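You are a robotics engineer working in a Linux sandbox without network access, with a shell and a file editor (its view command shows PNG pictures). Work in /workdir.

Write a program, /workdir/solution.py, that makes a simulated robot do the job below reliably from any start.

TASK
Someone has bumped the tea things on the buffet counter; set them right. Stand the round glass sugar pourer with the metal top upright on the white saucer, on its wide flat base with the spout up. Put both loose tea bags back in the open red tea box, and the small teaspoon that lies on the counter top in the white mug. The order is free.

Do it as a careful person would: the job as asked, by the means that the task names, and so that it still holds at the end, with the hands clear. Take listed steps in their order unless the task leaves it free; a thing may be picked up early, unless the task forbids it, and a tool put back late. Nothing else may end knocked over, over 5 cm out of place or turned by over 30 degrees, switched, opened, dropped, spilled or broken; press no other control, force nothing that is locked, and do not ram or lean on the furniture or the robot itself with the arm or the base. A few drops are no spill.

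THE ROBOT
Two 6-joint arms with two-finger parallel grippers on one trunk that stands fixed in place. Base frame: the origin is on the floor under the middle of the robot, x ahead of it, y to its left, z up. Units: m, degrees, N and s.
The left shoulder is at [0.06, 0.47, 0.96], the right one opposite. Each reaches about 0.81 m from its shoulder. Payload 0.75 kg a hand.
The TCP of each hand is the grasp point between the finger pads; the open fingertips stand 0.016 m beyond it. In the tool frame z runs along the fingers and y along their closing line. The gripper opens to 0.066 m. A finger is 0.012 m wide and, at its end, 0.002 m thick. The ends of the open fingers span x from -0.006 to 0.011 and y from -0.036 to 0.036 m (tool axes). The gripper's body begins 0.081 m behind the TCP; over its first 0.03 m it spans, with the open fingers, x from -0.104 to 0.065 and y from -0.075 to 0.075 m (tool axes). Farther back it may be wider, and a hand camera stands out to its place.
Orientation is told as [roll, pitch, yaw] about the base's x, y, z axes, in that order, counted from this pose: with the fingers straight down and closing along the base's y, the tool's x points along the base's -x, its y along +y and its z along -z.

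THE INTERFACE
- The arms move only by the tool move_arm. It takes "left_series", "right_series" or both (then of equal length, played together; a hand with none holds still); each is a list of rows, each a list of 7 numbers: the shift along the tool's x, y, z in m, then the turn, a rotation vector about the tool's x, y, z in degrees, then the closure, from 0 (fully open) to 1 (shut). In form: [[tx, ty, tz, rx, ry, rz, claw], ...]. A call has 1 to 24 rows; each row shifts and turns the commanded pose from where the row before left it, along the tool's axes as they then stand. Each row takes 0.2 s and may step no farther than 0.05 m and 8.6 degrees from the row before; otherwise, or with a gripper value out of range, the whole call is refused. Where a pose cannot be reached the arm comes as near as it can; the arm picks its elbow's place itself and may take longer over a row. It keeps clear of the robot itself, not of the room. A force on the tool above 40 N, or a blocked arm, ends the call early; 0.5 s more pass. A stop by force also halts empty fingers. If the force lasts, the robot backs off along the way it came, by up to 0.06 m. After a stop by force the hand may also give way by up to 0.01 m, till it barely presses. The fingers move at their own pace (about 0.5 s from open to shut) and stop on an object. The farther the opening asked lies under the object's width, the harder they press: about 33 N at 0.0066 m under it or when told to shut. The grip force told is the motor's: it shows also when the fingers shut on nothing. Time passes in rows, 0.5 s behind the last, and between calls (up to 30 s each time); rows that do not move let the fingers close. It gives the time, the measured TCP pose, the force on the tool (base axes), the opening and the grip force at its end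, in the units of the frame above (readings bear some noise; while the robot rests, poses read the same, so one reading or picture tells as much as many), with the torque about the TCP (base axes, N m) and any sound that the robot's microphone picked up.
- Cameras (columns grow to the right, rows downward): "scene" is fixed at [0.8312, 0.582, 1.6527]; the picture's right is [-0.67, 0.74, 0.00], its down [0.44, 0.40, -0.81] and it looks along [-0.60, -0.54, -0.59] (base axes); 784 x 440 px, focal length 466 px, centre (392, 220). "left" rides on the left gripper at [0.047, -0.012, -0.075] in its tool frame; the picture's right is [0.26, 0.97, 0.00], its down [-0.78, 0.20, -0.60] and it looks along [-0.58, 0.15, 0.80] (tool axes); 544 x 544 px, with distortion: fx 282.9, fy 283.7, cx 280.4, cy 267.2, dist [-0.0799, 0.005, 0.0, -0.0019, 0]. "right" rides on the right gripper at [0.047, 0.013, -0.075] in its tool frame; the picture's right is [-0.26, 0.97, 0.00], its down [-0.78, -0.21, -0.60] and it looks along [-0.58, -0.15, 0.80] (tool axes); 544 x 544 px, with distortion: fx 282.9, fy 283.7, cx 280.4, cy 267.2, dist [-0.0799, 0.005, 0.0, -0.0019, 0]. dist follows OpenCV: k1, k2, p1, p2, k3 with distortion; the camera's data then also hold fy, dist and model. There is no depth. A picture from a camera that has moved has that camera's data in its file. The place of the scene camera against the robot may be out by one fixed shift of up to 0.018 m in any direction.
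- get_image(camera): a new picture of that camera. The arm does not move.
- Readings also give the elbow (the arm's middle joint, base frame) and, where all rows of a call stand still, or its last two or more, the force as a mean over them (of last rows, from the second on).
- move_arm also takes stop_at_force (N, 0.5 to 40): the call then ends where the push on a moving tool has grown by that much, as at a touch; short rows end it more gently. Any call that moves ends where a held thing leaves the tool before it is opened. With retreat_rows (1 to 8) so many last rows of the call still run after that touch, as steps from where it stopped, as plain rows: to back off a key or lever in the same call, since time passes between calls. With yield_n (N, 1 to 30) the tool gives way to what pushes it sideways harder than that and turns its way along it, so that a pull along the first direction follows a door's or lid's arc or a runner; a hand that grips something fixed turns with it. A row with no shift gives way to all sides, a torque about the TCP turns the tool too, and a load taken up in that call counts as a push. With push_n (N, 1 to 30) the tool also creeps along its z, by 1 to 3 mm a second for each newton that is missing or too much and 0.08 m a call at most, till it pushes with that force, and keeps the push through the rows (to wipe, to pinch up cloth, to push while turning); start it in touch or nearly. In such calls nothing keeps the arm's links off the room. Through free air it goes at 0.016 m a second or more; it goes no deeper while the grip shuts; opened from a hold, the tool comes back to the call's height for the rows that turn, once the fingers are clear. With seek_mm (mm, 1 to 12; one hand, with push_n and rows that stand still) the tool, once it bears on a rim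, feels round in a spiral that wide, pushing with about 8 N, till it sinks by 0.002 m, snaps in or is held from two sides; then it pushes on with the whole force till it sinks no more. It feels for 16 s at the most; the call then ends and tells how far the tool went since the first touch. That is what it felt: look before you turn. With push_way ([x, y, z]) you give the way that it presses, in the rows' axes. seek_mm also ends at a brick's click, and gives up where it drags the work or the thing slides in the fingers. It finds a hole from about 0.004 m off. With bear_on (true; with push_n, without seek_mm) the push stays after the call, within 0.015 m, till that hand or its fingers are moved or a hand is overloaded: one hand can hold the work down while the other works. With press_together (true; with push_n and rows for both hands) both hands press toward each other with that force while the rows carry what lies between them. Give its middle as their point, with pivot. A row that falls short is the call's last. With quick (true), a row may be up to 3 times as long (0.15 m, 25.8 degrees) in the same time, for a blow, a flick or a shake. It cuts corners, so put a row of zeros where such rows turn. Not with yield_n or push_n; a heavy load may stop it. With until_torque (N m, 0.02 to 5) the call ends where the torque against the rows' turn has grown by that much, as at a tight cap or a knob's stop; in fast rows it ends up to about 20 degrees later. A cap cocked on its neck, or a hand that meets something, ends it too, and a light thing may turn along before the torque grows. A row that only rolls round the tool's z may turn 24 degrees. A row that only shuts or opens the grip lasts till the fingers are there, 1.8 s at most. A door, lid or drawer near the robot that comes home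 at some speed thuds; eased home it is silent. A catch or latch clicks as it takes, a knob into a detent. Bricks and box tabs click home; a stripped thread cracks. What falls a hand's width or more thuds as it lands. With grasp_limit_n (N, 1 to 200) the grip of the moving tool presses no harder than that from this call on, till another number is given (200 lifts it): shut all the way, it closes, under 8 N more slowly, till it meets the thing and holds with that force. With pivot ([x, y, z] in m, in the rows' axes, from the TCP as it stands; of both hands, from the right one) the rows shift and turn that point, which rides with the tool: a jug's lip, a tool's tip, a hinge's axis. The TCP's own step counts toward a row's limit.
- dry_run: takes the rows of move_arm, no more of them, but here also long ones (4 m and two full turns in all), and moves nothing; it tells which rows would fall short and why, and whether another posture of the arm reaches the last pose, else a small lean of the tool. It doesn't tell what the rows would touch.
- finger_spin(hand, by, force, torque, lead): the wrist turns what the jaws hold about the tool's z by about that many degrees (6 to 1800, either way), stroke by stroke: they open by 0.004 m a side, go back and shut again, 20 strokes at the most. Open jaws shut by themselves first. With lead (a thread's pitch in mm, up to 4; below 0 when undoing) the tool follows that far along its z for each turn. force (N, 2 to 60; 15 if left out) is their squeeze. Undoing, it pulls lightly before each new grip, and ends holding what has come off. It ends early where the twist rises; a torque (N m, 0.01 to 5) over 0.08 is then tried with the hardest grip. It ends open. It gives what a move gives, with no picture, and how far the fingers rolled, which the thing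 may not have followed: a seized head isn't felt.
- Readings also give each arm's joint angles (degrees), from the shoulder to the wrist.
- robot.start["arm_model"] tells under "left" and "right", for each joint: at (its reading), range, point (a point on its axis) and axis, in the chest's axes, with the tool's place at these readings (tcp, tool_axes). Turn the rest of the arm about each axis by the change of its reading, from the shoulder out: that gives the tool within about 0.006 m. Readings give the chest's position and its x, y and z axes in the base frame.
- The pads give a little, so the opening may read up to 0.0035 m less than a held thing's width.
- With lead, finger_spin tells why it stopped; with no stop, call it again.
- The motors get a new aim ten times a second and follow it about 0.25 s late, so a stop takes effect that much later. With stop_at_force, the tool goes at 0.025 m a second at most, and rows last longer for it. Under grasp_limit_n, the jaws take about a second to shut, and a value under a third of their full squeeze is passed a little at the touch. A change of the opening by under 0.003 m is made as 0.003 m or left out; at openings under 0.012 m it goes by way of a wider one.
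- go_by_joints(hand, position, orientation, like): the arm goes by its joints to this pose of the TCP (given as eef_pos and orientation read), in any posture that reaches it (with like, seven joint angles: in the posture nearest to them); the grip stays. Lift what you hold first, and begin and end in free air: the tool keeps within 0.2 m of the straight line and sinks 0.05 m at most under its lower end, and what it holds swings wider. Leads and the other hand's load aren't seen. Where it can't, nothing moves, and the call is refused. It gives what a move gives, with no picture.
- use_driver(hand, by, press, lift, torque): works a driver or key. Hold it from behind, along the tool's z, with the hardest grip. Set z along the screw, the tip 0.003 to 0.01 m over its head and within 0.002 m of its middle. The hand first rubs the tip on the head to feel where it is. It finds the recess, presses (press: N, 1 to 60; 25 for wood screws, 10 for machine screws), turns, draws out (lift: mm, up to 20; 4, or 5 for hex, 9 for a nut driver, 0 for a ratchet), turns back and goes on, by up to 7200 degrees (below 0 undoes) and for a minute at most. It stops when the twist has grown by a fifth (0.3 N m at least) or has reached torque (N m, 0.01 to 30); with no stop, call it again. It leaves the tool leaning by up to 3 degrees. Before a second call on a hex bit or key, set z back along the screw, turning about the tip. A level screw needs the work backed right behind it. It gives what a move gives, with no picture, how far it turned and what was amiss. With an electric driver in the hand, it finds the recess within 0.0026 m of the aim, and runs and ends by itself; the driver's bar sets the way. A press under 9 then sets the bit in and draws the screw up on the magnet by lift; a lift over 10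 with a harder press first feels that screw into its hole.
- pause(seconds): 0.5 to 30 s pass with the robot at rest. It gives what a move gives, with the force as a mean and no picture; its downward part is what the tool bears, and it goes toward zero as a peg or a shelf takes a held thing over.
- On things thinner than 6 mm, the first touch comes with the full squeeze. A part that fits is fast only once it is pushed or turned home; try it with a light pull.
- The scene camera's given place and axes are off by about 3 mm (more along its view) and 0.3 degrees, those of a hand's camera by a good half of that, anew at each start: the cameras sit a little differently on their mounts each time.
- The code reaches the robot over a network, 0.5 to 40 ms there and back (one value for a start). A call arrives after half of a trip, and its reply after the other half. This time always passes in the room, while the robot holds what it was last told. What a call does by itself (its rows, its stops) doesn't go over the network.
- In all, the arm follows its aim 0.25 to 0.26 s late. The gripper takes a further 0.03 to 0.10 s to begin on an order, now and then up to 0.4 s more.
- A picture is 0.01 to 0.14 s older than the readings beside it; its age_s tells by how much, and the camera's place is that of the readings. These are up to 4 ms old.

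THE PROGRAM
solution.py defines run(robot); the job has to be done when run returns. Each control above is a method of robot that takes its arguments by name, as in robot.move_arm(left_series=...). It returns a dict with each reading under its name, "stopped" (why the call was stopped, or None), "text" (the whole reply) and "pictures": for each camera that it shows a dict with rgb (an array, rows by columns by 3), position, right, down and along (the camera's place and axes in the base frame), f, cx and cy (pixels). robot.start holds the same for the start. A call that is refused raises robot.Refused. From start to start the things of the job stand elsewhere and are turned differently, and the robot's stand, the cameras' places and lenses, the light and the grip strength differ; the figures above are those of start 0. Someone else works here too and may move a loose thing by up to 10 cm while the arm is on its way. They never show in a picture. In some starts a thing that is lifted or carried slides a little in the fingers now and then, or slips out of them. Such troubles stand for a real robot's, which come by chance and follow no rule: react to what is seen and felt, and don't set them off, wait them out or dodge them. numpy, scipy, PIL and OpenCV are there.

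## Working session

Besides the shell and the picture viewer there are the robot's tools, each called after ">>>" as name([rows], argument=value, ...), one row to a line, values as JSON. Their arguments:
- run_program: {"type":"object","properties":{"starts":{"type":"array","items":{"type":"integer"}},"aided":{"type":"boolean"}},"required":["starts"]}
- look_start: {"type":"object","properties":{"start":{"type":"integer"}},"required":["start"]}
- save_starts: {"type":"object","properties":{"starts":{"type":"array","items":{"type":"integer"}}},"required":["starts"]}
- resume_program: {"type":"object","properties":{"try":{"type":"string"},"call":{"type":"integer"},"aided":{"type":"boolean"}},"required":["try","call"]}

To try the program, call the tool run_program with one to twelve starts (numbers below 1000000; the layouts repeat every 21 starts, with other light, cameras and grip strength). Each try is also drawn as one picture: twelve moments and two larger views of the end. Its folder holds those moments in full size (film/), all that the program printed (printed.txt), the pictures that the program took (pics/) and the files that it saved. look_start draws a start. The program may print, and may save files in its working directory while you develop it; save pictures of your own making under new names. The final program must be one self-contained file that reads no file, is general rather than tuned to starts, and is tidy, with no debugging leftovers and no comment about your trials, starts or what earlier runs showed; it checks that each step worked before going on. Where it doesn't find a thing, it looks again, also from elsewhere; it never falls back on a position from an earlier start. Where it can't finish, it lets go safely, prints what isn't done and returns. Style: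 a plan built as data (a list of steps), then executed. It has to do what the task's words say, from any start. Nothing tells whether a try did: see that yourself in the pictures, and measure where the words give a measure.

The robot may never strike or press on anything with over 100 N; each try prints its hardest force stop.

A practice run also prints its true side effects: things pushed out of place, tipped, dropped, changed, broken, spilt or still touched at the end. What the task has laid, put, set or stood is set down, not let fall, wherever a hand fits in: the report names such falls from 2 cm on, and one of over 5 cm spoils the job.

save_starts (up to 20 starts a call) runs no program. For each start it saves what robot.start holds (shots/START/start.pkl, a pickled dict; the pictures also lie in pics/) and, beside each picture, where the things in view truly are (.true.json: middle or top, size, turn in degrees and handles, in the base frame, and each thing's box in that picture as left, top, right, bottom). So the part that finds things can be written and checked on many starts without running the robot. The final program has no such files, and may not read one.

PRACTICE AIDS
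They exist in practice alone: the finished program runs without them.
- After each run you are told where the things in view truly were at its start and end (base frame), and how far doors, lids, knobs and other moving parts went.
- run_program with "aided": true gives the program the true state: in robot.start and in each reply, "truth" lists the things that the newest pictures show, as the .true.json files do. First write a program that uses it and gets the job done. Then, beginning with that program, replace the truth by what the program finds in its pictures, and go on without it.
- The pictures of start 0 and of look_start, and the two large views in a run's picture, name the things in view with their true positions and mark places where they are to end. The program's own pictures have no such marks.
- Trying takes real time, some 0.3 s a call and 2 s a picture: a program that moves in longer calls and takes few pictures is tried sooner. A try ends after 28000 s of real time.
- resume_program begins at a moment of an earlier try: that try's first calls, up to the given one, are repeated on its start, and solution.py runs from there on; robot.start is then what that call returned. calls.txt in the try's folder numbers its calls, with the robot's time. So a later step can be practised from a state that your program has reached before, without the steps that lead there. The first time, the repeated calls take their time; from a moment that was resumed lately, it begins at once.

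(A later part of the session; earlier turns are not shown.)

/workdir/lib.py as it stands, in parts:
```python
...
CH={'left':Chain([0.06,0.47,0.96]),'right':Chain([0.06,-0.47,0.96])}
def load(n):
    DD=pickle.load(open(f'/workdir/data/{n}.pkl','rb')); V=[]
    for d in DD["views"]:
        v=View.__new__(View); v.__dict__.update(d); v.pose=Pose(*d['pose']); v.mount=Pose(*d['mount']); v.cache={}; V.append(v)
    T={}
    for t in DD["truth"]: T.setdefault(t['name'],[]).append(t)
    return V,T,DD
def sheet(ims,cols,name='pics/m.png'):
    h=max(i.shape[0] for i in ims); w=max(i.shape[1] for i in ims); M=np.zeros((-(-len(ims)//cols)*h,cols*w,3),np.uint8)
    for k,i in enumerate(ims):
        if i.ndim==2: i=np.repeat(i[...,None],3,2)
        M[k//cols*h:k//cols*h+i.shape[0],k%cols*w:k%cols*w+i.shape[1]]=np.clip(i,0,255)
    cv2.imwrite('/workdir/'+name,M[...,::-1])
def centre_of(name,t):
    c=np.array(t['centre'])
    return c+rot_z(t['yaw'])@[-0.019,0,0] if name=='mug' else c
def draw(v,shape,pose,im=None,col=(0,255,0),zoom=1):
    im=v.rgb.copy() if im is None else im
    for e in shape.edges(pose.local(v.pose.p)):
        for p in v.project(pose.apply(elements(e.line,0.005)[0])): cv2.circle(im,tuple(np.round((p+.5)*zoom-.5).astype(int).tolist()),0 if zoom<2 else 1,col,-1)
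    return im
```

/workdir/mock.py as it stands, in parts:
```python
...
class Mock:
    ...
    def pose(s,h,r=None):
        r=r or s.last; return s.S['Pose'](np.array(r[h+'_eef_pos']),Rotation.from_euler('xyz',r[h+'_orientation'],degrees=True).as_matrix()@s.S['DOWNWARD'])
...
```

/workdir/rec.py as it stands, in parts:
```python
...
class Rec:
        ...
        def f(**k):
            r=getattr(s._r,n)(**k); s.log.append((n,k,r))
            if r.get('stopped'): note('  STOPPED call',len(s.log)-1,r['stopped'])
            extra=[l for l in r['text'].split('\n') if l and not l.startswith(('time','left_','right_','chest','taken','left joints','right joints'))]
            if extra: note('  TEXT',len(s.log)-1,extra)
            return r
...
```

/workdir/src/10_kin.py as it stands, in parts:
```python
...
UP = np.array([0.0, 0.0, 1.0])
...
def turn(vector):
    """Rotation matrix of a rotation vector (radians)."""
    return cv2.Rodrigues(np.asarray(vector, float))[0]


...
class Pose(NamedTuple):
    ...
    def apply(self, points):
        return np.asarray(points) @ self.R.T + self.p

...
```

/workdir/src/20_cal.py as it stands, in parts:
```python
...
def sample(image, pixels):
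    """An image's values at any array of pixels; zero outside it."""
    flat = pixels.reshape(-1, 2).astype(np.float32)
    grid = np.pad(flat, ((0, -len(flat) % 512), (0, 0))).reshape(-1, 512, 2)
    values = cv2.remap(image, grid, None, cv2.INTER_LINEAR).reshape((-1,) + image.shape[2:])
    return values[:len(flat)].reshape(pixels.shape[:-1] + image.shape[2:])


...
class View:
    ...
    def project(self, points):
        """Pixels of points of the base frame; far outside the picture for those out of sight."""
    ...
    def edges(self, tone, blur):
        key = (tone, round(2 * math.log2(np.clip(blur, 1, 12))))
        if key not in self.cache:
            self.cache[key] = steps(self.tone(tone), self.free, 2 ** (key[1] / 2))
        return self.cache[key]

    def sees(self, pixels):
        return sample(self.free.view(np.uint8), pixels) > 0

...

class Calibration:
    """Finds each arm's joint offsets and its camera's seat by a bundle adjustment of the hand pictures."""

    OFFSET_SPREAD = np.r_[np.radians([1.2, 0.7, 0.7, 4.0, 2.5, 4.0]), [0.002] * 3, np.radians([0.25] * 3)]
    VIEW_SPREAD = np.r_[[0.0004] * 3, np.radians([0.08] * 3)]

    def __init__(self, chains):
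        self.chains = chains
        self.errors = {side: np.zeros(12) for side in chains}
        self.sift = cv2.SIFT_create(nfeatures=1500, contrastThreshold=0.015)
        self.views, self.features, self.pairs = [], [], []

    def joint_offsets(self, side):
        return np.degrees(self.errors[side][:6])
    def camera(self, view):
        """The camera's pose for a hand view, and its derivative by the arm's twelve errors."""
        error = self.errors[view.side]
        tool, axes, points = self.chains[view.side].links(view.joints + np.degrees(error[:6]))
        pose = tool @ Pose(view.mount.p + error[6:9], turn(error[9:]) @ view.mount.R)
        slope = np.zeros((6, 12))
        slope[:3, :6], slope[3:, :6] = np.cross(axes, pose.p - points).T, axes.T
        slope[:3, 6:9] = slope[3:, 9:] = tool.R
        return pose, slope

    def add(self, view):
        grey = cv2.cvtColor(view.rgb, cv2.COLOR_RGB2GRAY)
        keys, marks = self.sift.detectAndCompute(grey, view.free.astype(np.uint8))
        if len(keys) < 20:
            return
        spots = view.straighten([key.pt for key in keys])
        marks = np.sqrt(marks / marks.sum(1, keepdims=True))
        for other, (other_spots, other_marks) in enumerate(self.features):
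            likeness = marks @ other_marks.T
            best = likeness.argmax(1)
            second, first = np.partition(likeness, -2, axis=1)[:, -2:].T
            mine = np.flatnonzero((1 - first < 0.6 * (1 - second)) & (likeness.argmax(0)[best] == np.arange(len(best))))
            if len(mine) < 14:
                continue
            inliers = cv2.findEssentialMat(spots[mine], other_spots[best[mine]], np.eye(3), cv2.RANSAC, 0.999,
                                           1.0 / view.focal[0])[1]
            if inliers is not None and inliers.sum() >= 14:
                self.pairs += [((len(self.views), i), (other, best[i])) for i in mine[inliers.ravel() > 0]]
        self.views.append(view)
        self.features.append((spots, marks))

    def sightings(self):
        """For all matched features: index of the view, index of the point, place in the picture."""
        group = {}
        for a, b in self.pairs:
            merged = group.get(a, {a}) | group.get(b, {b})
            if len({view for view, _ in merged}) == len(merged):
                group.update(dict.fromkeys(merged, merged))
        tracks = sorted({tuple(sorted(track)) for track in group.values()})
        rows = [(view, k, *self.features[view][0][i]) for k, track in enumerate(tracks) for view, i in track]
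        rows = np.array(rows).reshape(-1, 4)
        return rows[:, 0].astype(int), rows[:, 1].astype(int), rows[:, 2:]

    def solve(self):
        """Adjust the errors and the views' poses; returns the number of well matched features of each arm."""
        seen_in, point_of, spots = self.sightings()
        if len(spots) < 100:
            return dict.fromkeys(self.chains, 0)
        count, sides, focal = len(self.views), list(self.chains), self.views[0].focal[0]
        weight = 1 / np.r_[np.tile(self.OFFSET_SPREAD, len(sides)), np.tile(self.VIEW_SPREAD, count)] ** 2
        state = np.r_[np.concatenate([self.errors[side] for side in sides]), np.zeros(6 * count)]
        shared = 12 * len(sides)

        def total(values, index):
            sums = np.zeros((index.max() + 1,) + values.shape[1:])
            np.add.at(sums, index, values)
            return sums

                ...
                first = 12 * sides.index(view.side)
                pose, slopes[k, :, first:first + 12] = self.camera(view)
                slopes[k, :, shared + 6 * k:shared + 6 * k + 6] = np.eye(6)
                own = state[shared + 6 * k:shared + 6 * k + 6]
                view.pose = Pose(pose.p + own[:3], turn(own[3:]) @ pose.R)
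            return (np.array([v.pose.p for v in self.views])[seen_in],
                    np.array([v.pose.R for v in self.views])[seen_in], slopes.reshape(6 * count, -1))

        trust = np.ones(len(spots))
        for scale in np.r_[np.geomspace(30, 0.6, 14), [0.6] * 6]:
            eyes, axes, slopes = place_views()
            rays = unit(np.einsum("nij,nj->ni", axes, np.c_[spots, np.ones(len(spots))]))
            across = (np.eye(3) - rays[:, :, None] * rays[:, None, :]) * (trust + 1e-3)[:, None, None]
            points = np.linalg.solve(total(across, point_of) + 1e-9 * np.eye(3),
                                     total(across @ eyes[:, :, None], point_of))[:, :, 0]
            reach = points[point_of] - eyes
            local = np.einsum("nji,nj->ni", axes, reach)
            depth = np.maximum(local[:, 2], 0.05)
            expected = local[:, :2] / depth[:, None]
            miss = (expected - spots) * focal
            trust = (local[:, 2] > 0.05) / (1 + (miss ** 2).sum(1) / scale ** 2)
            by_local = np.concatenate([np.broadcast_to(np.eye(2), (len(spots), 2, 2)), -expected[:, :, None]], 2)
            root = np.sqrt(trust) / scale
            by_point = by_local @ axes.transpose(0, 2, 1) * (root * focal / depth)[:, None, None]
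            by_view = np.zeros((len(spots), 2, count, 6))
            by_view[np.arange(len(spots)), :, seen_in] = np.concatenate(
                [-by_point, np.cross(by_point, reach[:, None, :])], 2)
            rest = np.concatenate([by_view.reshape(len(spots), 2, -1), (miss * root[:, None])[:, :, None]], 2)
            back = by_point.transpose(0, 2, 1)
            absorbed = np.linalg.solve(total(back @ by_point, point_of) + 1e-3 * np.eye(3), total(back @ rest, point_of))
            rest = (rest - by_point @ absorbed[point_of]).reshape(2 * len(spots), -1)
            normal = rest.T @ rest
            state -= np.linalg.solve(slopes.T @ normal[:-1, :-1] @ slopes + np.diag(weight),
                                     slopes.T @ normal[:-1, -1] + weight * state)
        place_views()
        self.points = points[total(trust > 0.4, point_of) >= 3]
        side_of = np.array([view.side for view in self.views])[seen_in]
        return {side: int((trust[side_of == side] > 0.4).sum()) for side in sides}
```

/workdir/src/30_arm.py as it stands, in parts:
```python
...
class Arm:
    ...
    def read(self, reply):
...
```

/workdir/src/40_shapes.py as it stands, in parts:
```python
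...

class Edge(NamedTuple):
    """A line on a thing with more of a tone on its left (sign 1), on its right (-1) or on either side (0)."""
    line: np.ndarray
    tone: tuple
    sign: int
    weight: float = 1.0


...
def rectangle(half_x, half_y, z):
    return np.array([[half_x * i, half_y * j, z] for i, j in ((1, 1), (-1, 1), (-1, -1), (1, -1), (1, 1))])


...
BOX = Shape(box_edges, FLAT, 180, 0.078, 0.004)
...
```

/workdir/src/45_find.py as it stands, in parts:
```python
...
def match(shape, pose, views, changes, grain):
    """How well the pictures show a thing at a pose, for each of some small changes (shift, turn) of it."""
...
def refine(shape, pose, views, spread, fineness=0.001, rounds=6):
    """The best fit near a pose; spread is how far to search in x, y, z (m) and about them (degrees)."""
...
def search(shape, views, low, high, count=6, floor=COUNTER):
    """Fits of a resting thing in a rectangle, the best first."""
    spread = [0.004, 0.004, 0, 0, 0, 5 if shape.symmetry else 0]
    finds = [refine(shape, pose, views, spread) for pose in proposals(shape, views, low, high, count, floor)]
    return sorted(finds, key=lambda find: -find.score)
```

```bash
cd /workdir; python - <<'E'
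s=open('src/20_cal.py').read()
s=s.replace('''        self.views, self.features, self.pairs = [], [], []
''','''        self.views, self.features, self.pairs = [], [], []
        self.landmarks = []
''')
s=s.replace('''        if len(keys) < 20:
            return
        spots''','''        if len(keys) < 20:
            return
        spots''')
s=s.replace('''        rows = [(view, k, *self.features[view][0][i]) for k, track in enumerate(tracks) for view, i in track]
        rows = np.array(rows).reshape(-1, 4)
        return rows[:, 0].astype(int), rows[:, 1].astype(int), rows[:, 2:]
''','''        rows = [(view, k, *self.features[view][0][i]) for k, track in enumerate(tracks) for view, i in track]
        rows += [(self.views.index(view), k, *spot) for k, (_, spots) in enumerate(self.landmarks, len(tracks))
                 for view, spot in spots.items()]
        rows = np.array(rows).reshape(-1, 4)
        heights = np.r_[np.zeros(len(tracks)), [height for height, _ in self.landmarks]]
        return rows[:, 0].astype(int), rows[:, 1].astype(int), rows[:, 2:], heights
''')
s=s.replace("seen_in, point_of, spots = self.sightings()","seen_in, point_of, spots, heights = self.sightings()")
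s=s.replace('''        trust = np.ones(len(spots))
        for scale in np.r_[np.geomspace(30, 0.6, 14), [0.6] * 6]:''','''        def stack(rows):
            return rows.reshape(-1, rows.shape[-1])

        known = heights > 0
        trust = np.ones(len(spots))
        for scale in np.r_[np.geomspace(5 if self.landmarks else 30, 0.6, 12), [0.6] * 4]:''')
s=s.replace('''            root = np.sqrt(trust) / scale
''','''            root = np.sqrt(trust) / scale * np.where(known[point_of], LW, SW)
''')
a=s.index("            back = by_point.transpose"); b=s.index("            state -= np.linalg")
s=s[:a]+'''            by_height = (known[:, None] * UP / 0.001)[:, None, :]
            off_height = np.zeros((len(points), 1, rest.shape[2]))
            off_height[:, 0, -1] = by_height[:, 0, 2] * (points[:, 2] - heights)
            back, lift = by_point.transpose(0, 2, 1), by_height.transpose(0, 2, 1)
            absorbed = np.linalg.solve(total(back @ by_point, point_of) + lift @ by_height + 1e-3 * np.eye(3),
                                       total(back @ rest, point_of) + lift @ off_height)
            rest = np.r_[stack(rest - by_point @ absorbed[point_of]), stack(off_height - by_height @ absorbed)]
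            normal = rest.T @ rest
'''+s[b:]
s=s.replace("class Calibration:","LW, SW = 1.5, 0.6\n\n\nclass Calibration:")
open('src/20_cal.py','w').write(s)
E
cat >> src/45_find.py <<'E'


def landmark(shape, pose, views):
    """The height of a thing's middle, and where each view that shows the thing well has that point."""
    middle = pose.p * [1, 1, 0] + UP * (pose.p[2] - shape.rest.p[2] + shape.level)
    spots = {}
    for view in views:
        outline = pose.apply(np.concatenate([edge.line for edge in shape.edges(pose.local(view.pose.p))]))
        if view.sees(view.project(outline)).mean() > 0.8:
            find = refine(shape, pose, [view], [0.003, 0.003, 0, 0, 0, 0], rounds=8)
            if find.score > 0.2:
                local = view.pose.local(middle + find.pose.p - pose.p)
                spots[view] = local[:2] / local[2]
    return middle[2], spots
E
cat > t10.py <<'E'
from lib import *
SH={'saucer':SAUCER,'mug':MUG,'tea box':BOX,'tea bag':BAG,'teaspoon':SPOON,'sugar pourer':LYING_POURER}
import os
for n in map(int,sys.argv[1:]):
    V,T,DD=load(n); cal=Calibration(CH); t0=time.time()
    for v in V: cal.add(v)
    cal.errors=DD['errors']
    obj=[]
    for name,sh in SH.items():
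        for t in T[name]:
            c=centre_of(name,t); f=search(sh,V,c[:2]-0.025,c[:2]+0.025,3)[0]; obj.append([name,sh,t,f])
    for it in range(3):
        if it!=1: print(n,' '.join('%s %.2f(%+.0f,%+.0f)'%(nm[-3:],f.score,*((f.pose.p-centre_of(nm,t))[:2]*1000)) for nm,sh,t,f in obj),[len(m[1]) for m in cal.landmarks],flush=True)
        if it==2: break
        cal.landmarks=[m for m in (landmark(sh,f.pose,V) for nm,sh,t,f in obj if sh is not SPOON) if len(m[1])>=2]
        cal.solve()
        for o in obj: o[3]=refine(o[1],o[3].pose,V,[.004,.004,0,0,0,3 if o[1].symmetry else 0],rounds=8)
    for d,v in zip(DD['views'],V): d['pose']=tuple(v.pose)
    DD['errors']=cal.errors; DD['fits']=[(nm,t,tuple(f.pose)) for nm,sh,t,f in obj]; DD['points']=cal.points
    pickle.dump(DD,open(f'data/{n+100}.pkl','wb'))
E
cat > par.sh <<'E'
#!/bin/bash
# par.sh script.py offset : runs on all 21 layouts in two processes
export OMP_NUM_THREADS=1 OPENBLAS_NUM_THREADS=1; o=${2:-0}
python $1 $(seq $((21+o)) $((31+o))) > /tmp/o1.txt 2>&1 & python $1 $(seq $((32+o)) $((41+o))) > /tmp/o2.txt 2>&1; wait; cat /tmp/o1.txt /tmp/o2.txt
E
chmod +x par.sh; ./par.sh t10.py | awk 'NR%2==0'
```

```text
21 cer 0.64(-6,-1) mug 0.44(-9,+0) box 0.31(-3,+1) bag 0.48(-5,-0) bag 0.46(-4,-1) oon 0.26(-7,-0) rer 0.38(-7,-1) [2, 7, 4, 7, 5, 7]
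22 cer 0.65(-7,+1) mug 0.45(-7,+4) box 0.26(-9,-3) bag 0.47(-8,+1) bag 0.48(-8,-1) oon 0.26(-8,+2) rer 0.32(-8,+1) [3, 6, 6, 7, 3, 7]
23 cer 0.66(+3,+4) mug 0.44(+3,+6) box 0.32(+5,+3) bag 0.51(+1,+6) bag 0.51(-1,+3) oon 0.31(+3,+5) rer 0.37(+4,+5) [8, 3, 6, 9, 6, 4]
24 cer 0.66(+4,-6) mug 0.47(-1,-6) box 0.25(+9,-7) bag 0.48(+5,-6) bag 0.46(+8,-5) oon 0.23(-0,-5) rer 0.35(+1,-8) [8, 5, 4, 7, 7, 9]
25 cer 0.64(+4,+4) mug 0.44(+5,+4) box 0.24(+6,+5) bag 0.51(+2,+4) bag 0.50(+1,+4) oon 0.19(+6,+5) rer 0.38(+5,+4) [4, 6, 2, 7, 6, 8]
26 cer 0.64(-0,-6) mug 0.43(-5,-6) box 0.29(+7,-8) bag 0.46(+3,-6) bag 0.45(+7,-6) oon 0.26(-3,-8) rer 0.39(-1,-9) [7, 4, 7, 10, 8, 4]
27 cer 0.62(+2,-5) mug 0.44(+2,-4) box 0.26(+7,-5) bag 0.46(+4,-5) bag 0.47(+5,-5) oon 0.26(+1,-6) rer 0.38(+3,-7) [8, 4, 4, 7, 7, 5]
28 cer 0.65(+3,-1) mug 0.47(+4,-1) box 0.26(+8,-1) bag 0.50(+3,-3) bag 0.50(+2,-3) oon 0.26(+2,-1) rer 0.36(+4,-2) [7, 5, 4, 7, 6, 8]
29 cer 0.64(+2,-1) mug 0.44(-0,+0) box 0.26(+5,-1) bag 0.50(+2,-1) bag 0.50(+2,-2) oon 0.26(+2,+0) rer 0.37(+1,-1) [7, 4, 6, 9, 6, 4]
30 cer 0.63(-0,+6) mug 0.43(+3,+5) box 0.28(+3,+7) bag 0.49(-3,+5) bag 0.47(-6,+4) oon 0.17(+1,+5) rer 0.37(+1,+6) [7, 4, 3, 8, 7, 5]
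31 cer 0.66(+2,+0) mug 0.48(+4,+2) box 0.28(+5,+4) bag 0.49(+2,-0) bag 0.46(-0,-0) oon 0.25(+1,+1) rer 0.37(+2,+1) [5, 6, 4, 8, 3, 8]
32 cer 0.67(-2,-1) mug 0.48(-3,-0) box 0.22(+0,-1) bag 0.51(-3,-1) bag 0.50(-2,-1) oon 0.28(-3,-1) rer 0.38(-2,-1) [7, 4, 5, 9, 8, 6]
33 cer 0.66(-0,+0) mug 0.47(-0,-0) box 0.32(+3,+2) bag 0.49(+0,-0) bag 0.48(+1,-1) oon 0.21(+1,-0) rer 0.37(-0,-1) [5, 6, 4, 8, 6, 9]
34 cer 0.66(-2,+3) mug 0.42(-1,+3) box 0.24(+3,+3) bag 0.52(-2,+3) bag 0.50(-2,+3) oon 0.24(-2,+3) rer 0.36(-2,+2) [6, 5, 5, 8, 6, 6]
35 cer 0.64(-2,-3) mug 0.47(-3,-3) box 0.24(+4,-6) bag 0.51(-2,-3) bag 0.50(-1,-3) oon 0.24(-2,-3) rer 0.36(-3,-4) [7, 5, 2, 8, 5, 8]
36 cer 0.64(+0,-3) mug 0.46(-1,-3) box 0.25(+6,-4) bag 0.50(+1,-3) bag 0.50(+2,-2) oon 0.24(-1,-3) rer 0.36(-1,-4) [5, 6, 4, 8, 6, 9]
37 cer 0.64(-0,+5) mug 0.45(+1,+7) box 0.23(+1,+6) bag 0.47(-2,+4) bag 0.47(-4,+3) oon 0.23(+4,+4) rer 0.35(+0,+5) [8, 5, 4, 9, 7, 6]
38 cer 0.63(+3,+2) mug 0.44(+3,+2) box 0.27(+9,+4) bag 0.48(+2,+1) bag 0.45(+2,+1) oon 0.22(+5,+2) rer 0.37(+4,+1) [8, 5, 4, 7, 7, 6]
39 cer 0.67(-3,+4) mug 0.46(-2,+4) box 0.28(+2,+9) bag 0.49(-4,+4) bag 0.50(-5,+3) oon 0.25(-4,+4) rer 0.39(-3,+5) [8, 6, 4, 7, 5, 9]
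40 cer 0.64(+6,-1) mug 0.43(+2,+0) box 0.32(+10,-4) bag 0.48(+7,-1) bag 0.47(+8,-1) oon 0.22(+6,-1) rer 0.36(+5,-2) [7, 8, 5, 6, 3, 10]
41 cer 0.67(+1,-1) mug 0.48(-1,-2) box 0.23(+6,-4) bag 0.52(+1,-1) bag 0.51(+3,-1) oon 0.19(-1,-3) rer 0.38(+0,-4) [8, 4, 3, 8, 6, 8]
```

```bash
cd /workdir
cat > t11.py <<'E'
from lib import *
src=open('src/20_cal.py').read()
src=src[src.index('class Calibration'):].replace('np.zeros(12)','np.zeros(17)').replace('(6, 12)','(6, 17)').replace('12 *','17 *').replace('+ 12','+ 17').replace('error[9:]','error[9:12]').replace('slope[3:, 9:]','slope[3:, 9:12]').replace('np.radians([0.25] * 3)]','np.radians([0.25] * 3),[0.005]*3,np.radians([0.5]*2)]')
src=src.replace("        return pose, slope","        slope[:3,12:15]=np.eye(3); S=self.chains[view.side].shoulder; Rb=turn([*error[15:17],0]); slope[3:5,15:17]=np.eye(2); slope[:3,15:17]=np.cross(np.eye(3)[:2],pose.p-S).T\n        return Pose(S+Rb@(pose.p-S)+error[12:15],Rb@pose.R), slope")
exec(src)
SH={'saucer':SAUCER,'mug':MUG,'tea box':BOX,'tea bag':BAG,'teaspoon':SPOON,'sugar pourer':LYING_POURER}
for n in map(int,sys.argv[1:]):
    V,T,DD=load(n); cal=Calibration(CH)
    for v in V: cal.add(v)
    cal.errors={s:np.r_[e,[0]*5] for s,e in DD['errors'].items()}
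    cal.landmarks=[m for m in (landmark(SH[nm],Pose(*p),V) for nm,t,p in DD['fits'] if nm not in('teaspoon','tea box')) if len(m[1])>=2]
    cal.solve(); e=cal.errors
    print(n,'shift L-R',((e['left']-e['right'])[12:15]*1000).round(1),'z',((e['left']+e['right'])[14]*500).round(1),'tilt',*(np.degrees(e[s][15:]).round(2) for s in e),'mount',*((e[s][6:9]*1000).round(1) for s in e),'before',*((DD['errors'][s][6:9]*1000).round(1) for s in e))
E
./par.sh t11.py 100
```

```text
121 shift L-R [-2.4 -1.7  1.7] z 1.1 tilt [0.45 0.41] [0.11 0.07] mount [-0.2  0.5  0.3] [1.3 0.3 1.6] before [-1.1  0.3  1.5] [1.2 0.4 1.8]
122 shift L-R [1.2 1.3 0.1] z 1.3 tilt [ 0.06 -0.05] [ 0.14 -0.16] mount [ 0.3 -0.2 -1.3] [ 2.9 -0.8 -0.3] before [-0.3  0.  -1. ] [ 2.6 -0.9 -0.1]
123 shift L-R [0.1 1.4 2.5] z 1.3 tilt [ 0.28 -0.15] [-0.05  0.03] mount [-0.2  2.3 -1.2] [-0.7  1.6 -0.9] before [-0.2  2.2 -1.2] [-0.8  1.9 -1. ]
124 shift L-R [-4.2 -1.2 -1. ] z 0.7 tilt [0.07 0.24] [ 0.28 -0.22] mount [2.4 0.4 0.6] [-0.2  1.3  1.8] before [2.2 0.3 0.6] [-0.2  1.3  1.7]
125 shift L-R [ 2.3 -3.1  0.7] z -0.1 tilt [0.05 0.08] [-0.06  0.04] mount [-0.2  1.7  0.1] [-1.4  1.2  1.9] before [-0.1  1.7  0.3] [-1.2  1.1  1.7]
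126 shift L-R [-6.5 -1.9  1.9] z 2.0 tilt [0.06 0.08] [0.5  0.25] mount [-1.6  2.2  2.3] [-0.9  0.7  2.3] before [-1.6  2.3  2.2] [-0.8  0.7  2.3]
127 shift L-R [ 2.  -5.7  2.6] z 1.1 tilt [-0.23 -0.02] [-0.01  0.12] mount [ 1.8 -0.6 -1.2] [-1.1 -1.   1. ] before [ 2.1 -0.6 -1.7] [-0.9 -1.2  0.8]
128 shift L-R [3.5 3.7 0.3] z 0.2 tilt [0.16 0.25] [-0.01  0.09] mount [-2.4  0.6  0.6] [ 0.1 -0.1  1.3] before [-2.5  0.4  0.5] [-0.3 -0.   1.9]
129 shift L-R [0.5 1.3 1.9] z 2.0 tilt [0.11 0.19] [-0.02  0.24] mount [-0.7  2.5 -0.5] [-0.   1.6  0.7] before [-0.7  2.4 -0.3] [-0.1  1.6  0.7]
130 shift L-R [5.2 0.2 4.1] z 1.3 tilt [0.02 0.46] [0.19 0.17] mount [-1.1  3.   0.6] [-0.   1.4 -0.2] before [-1.4  3.1  0.9] [-0.2  1.3  0.1]
131 shift L-R [2.7 1.8 2.1] z 0.5 tilt [0.11 0.03] [-0.16  0.16] mount [ 0.4  0.6 -1.5] [ 0.9 -1.6 -0.4] before [ 0.1  0.6 -1.1] [ 0.7 -1.5 -0.1]
132 shift L-R [2.6 2.4 3.8] z 0.9 tilt [0.26 0.09] [-0.22  0.23] mount [-0.9  1.6  1.8] [1.2 1.7 0.5] before [-1.5  1.5  2.4] [0.9 1.6 0.9]
133 shift L-R [-0.6 -2.8  0.3] z 1.3 tilt [0.12 0.35] [ 0.25 -0.21] mount [-0.9  2.5 -0.8] [0.6 1.3 0.3] before [-0.9  2.6 -1. ] [0.3 1.3 0.8]
134 shift L-R [-1.9 -1.1 -1.2] z 0.8 tilt [0.49 0.36] [0.14 0.01] mount [-4.3  0.3  1.3] [-0.5 -2.2  1.2] before [-4.5  0.3  1.2] [-0.3 -2.   1.7]
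135 shift L-R [1.3 4.5 0. ] z 1.0 tilt [0.2  0.13] [ 0.03 -0.09] mount [ 2.  -0.1 -0.3] [-1.3  2.2  1.6] before [ 1.7 -0.2 -0.5] [-1.5  2.5  1.8]
136 shift L-R [ 0.3 -1.  -0.7] z 1.2 tilt [-0.22 -0.48] [ 0.16 -0.18] mount [-1.9  1.6  0.4] [-1.8 -0.3  0.6] before [-1.3  1.6 -0.4] [-1.7 -0.4  0.3]
137 shift L-R [2.1 1.9 3.8] z 0.6 tilt [ 0.1  -0.08] [-0.21  0.09] mount [-0.5  0.7 -0.2] [ 0.8  0.3 -1.6] before [-0.8  0.6  0.2] [ 0.8  0.5 -1.4]
138 shift L-R [ 0.8 -1.9  1.9] z 0.7 tilt [-0.01  0.11] [ 0.26 -0.25] mount [-1.1  2.6  0.6] [1.  0.9 0.8] before [-1.   2.6  0.3] [1.2 1.  0.6]
139 shift L-R [ 2.5 -3.9  0.1] z 0.9 tilt [-0.05  0.32] [0.19 0.05] mount [ 0.9 -0.6  0.6] [-2.  -0.4  2.6] before [ 1.1 -0.5  0.7] [-1.6 -0.4  2.5]
140 shift L-R [-1.6  0.9  0.1] z 0.2 tilt [0.17 0.48] [0.03 0.01] mount [-0.1  0.1  0.5] [-0.5  0.9  0.1] before [-0.2  0.2  0.7] [-0.5  1.   0.6]
141 shift L-R [-1.4  1.8  0.2] z 0.1 tilt [-0.01  0.02] [ 0.16 -0.23] mount [1.2 1.1 2.1] [-1.  -0.6  0.2] before [1.1 1.1 1.8] [-1.  -0.3  0.3]
```

```bash
cd /workdir; cat > t12.py <<'E'
from lib import *
SH={'saucer':(SAUCER,'sr sz'),'mug':(MUG,'mr mi mz mb'),'tea box':(BOX,'bl bw bz bL bW bk'),'tea bag':(BAG,'gx gy gz gi giz'),'teaspoon':(SPOON,'ws wa wb wz h0 h1 z0 z1'),'sugar pourer':(LYING_POURER,'p0 p1 r0 r1 c0 c1 cr')}
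data=[load(n) for n in (123,126,129,131,132,135,139,141)]
for name in sys.argv[1:]:
    sh,keys=SH[name]; I=[[V,Pose(*p),t] for V,T,DD in data for nm,t,p in DD['fits'] if nm==name]
    tot=lambda:np.mean([match(sh,p,V,np.zeros((1,6)),0.001)[0] for V,p,t in I])
    for step in (.003,.002,.001,.001,.0005,.0003):
        for k in keys.split():
            best=tot()
            for sg in (1,-1):
                while True:
                    D[k]+=sg*step; s=tot()
                    if s>best+1e-4: best=s
                    else: D[k]-=sg*step; break
        for i in I: i[1]=refine(sh._replace(grain=.0015),i[1],i[0],[.0015,.0015,0,0,0,1.5 if sh.symmetry else 0],rounds=4).pose
    print(name,'%.3f'%tot(),{k:round(D[k],4) for k in keys.split()},flush=True)
    for V,T,DD in data:
        for v in V: v.cache.clear()
E
export OMP_NUM_THREADS=1; python t12.py saucer mug "tea box" > /tmp/o1.txt 2>&1 & python t12.py "tea bag" teaspoon "sugar pourer" > /tmp/o2.txt 2>&1; wait; cat /tmp/o1.txt /tmp/o2.txt
```

```text
saucer 0.654 {'sr': 0.0753, 'sz': 0.0204}
mug 0.524 {'mr': 0.0403, 'mi': 0.036, 'mz': 0.0947, 'mb': 0.038}
tea box 0.398 {'bl': 0.0635, 'bw': 0.025, 'bz': 0.0785, 'bL': 0.066, 'bW': 0.0327, 'bk': 0.0348}
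tea bag 0.495 {'gx': 0.022, 'gy': 0.028, 'gz': 0.0063, 'gi': 0.0065, 'giz': 0.008}
teaspoon 0.274 {'ws': 0.0475, 'wa': 0.0245, 'wb': 0.0167, 'wz': 0.0075, 'h0': 0.0055, 'h1': 0.002, 'z0': 0.0, 'z1': 0.014}
sugar pourer 0.410 {'p0': -0.0615, 'p1': 0.021, 'r0': 0.0293, 'r1': 0.0265, 'c0': 0.0487, 'c1': 0.0607, 'cr': 0.026}
```

```bash
cd /workdir; python - <<'E'
s=open('src/40_shapes.py').read()
s=s.replace("\n\nclass Edge","""D.update({'sr': 0.0753, 'sz': 0.0204, 'mr': 0.040, 'mi': 0.036, 'mz': 0.0947, 'mb': 0.038, 'bl': 0.0635, 'bw': 0.025, 'bz': 0.0785, 'bL': 0.066, 'bW': 0.0327, 'bk': 0.0348,
          'gx': 0.022, 'gy': 0.028, 'gz': 0.0063, 'gi': 0.0065, 'giz': 0.008, 'ws': 0.0475, 'wa': 0.024, 'wb': 0.016, 'wz': 0.008, 'h0': 0.005, 'h1': 0.002, 'z0': 0.001, 'z1': 0.013,
          'p0': -0.0615, 'p1': 0.021, 'r0': 0.0293, 'r1': 0.0265})


class Edge""",1)
open('src/40_shapes.py','w').write(s)
E
cat > t13.py <<'E'
from lib import *
ims=[]
for n in (126,129,132):
    V,T,DD=load(n); nm,t,p=[f for f in DD['fits'] if f[0]=='tea box'][0]; pose=refine(BOX,Pose(*p),V,[.004,.004,0,0,0,3]).pose
    print(pose.p-t['centre']); row=[]
    for v in V:
        c=pose.p+UP*.04; px=v.project(c); d=np.linalg.norm(c-v.pose.p); h=int(283*.1/d)
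        if px.min()<h or px.max()>543-h or not v.sees(v.project(pose.apply(rectangle(.06,.03,.07)))).all(): continue
        im=draw(v,BOX,pose,cv2.resize(v.rgb,None,fx=3,fy=3,interpolation=cv2.INTER_CUBIC),zoom=3); x,y=(px*3).astype(int)
        row.append(cv2.resize(im[y-3*h:y+3*h,x-3*h:x+3*h],(370,370)))
    ims+=row[:4]
sheet(ims[:8],4)
E
python t13.py
```

```text
[ 0.0036 -0.0093 -0.039 ]
[ 0.0028 -0.0022 -0.039 ]
[-0.0027 -0.0002 -0.039 ]
```

View /workdir/pics/m.png

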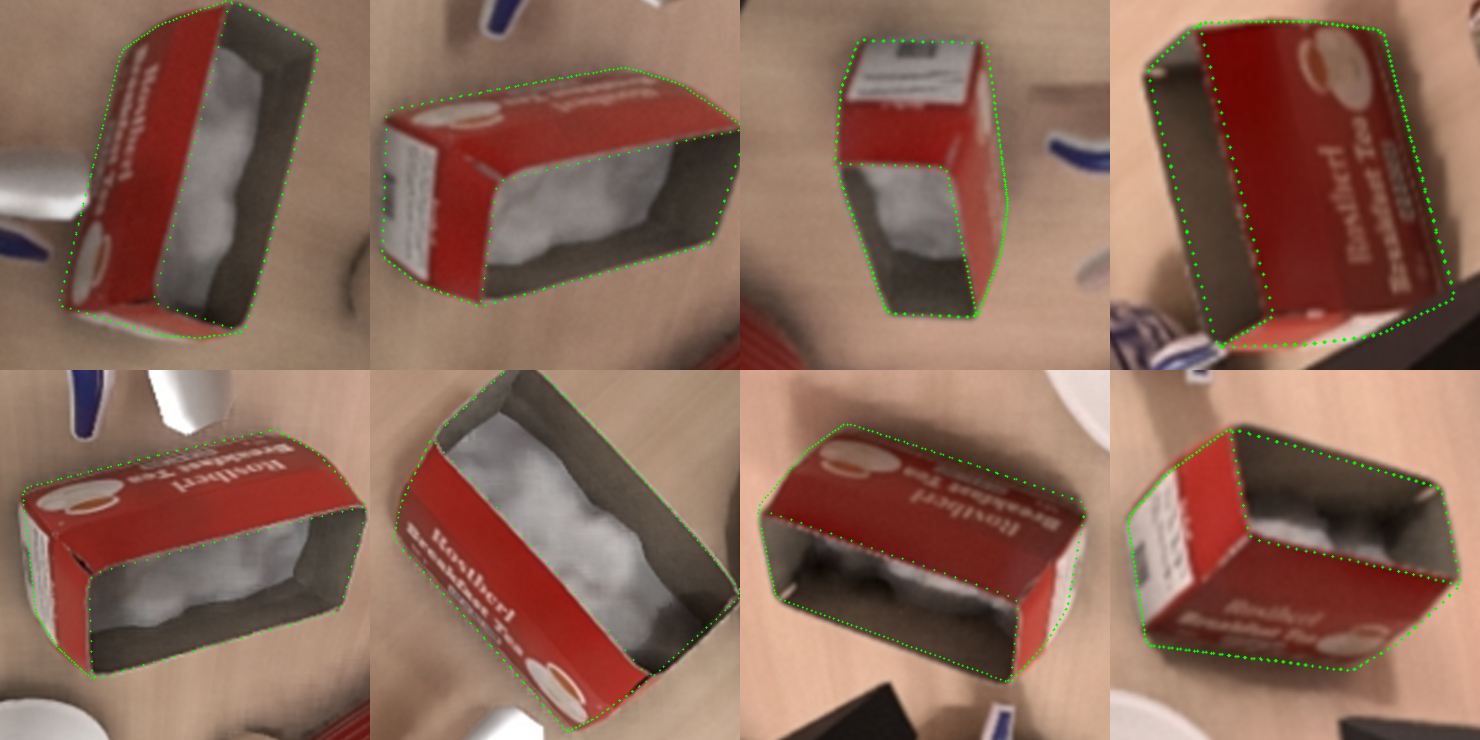

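```bash
cd /workdir
cat > t14.py <<'E'
from lib import *
ims=[]
for n,ks in ((121,(2,8)),(127,(4,9)),(130,(1,12)),(133,(3,13)),(136,(5,7)),(139,(6,10))):
    V,T,DD=load(n)
    for k in ks:
        v=V[k]; L=np.log(cv2.GaussianBlur(v.rgb.astype(np.float32),(0,0),1.2)+6); C=np.stack([L[...,0]-L[...,2],L[...,1]-(L[...,0]+L[...,2])/2,L.mean(-1)],-1)
        Y,X=np.meshgrid(np.arange(.35,-.3,-.005),np.arange(.65,.33,-.005)); px=v.project(np.stack([X,Y,0*X+.9],-1)); c=sample(C,px)[v.sees(px)]
        m=np.median(c,0); r=(C-m)/[m[0],m[0],1]
        ims.append(np.vstack([cv2.resize(a,(250,250),interpolation=cv2.INTER_AREA) for a in (v.rgb,np.clip(128+r*[200,600,0],0,255).astype(np.uint8))])); print(n,k,m.round(2),end='; ')
sheet(ims,6)
E
python t14.py
```

```text
121 2 [ 0.45 -0.    4.68]; 121 8 [ 0.49 -0.01  4.87]; 127 4 [0.38 0.02 4.92]; 127 9 [0.38 0.01 5.08]; 130 1 [ 0.37 -0.    4.91]; 130 12 [0.23 0.02 4.96]; 133 3 [0.48 0.05 5.  ]; 133 13 [ 0.42 -0.02  4.87]; 136 5 [0.41 0.   4.77]; 136 7 [ 0.47 -0.01  4.65]; 139 6 [ 0.38 -0.02  4.96]; 139 10 [0.29 0.01 4.92]; 
```

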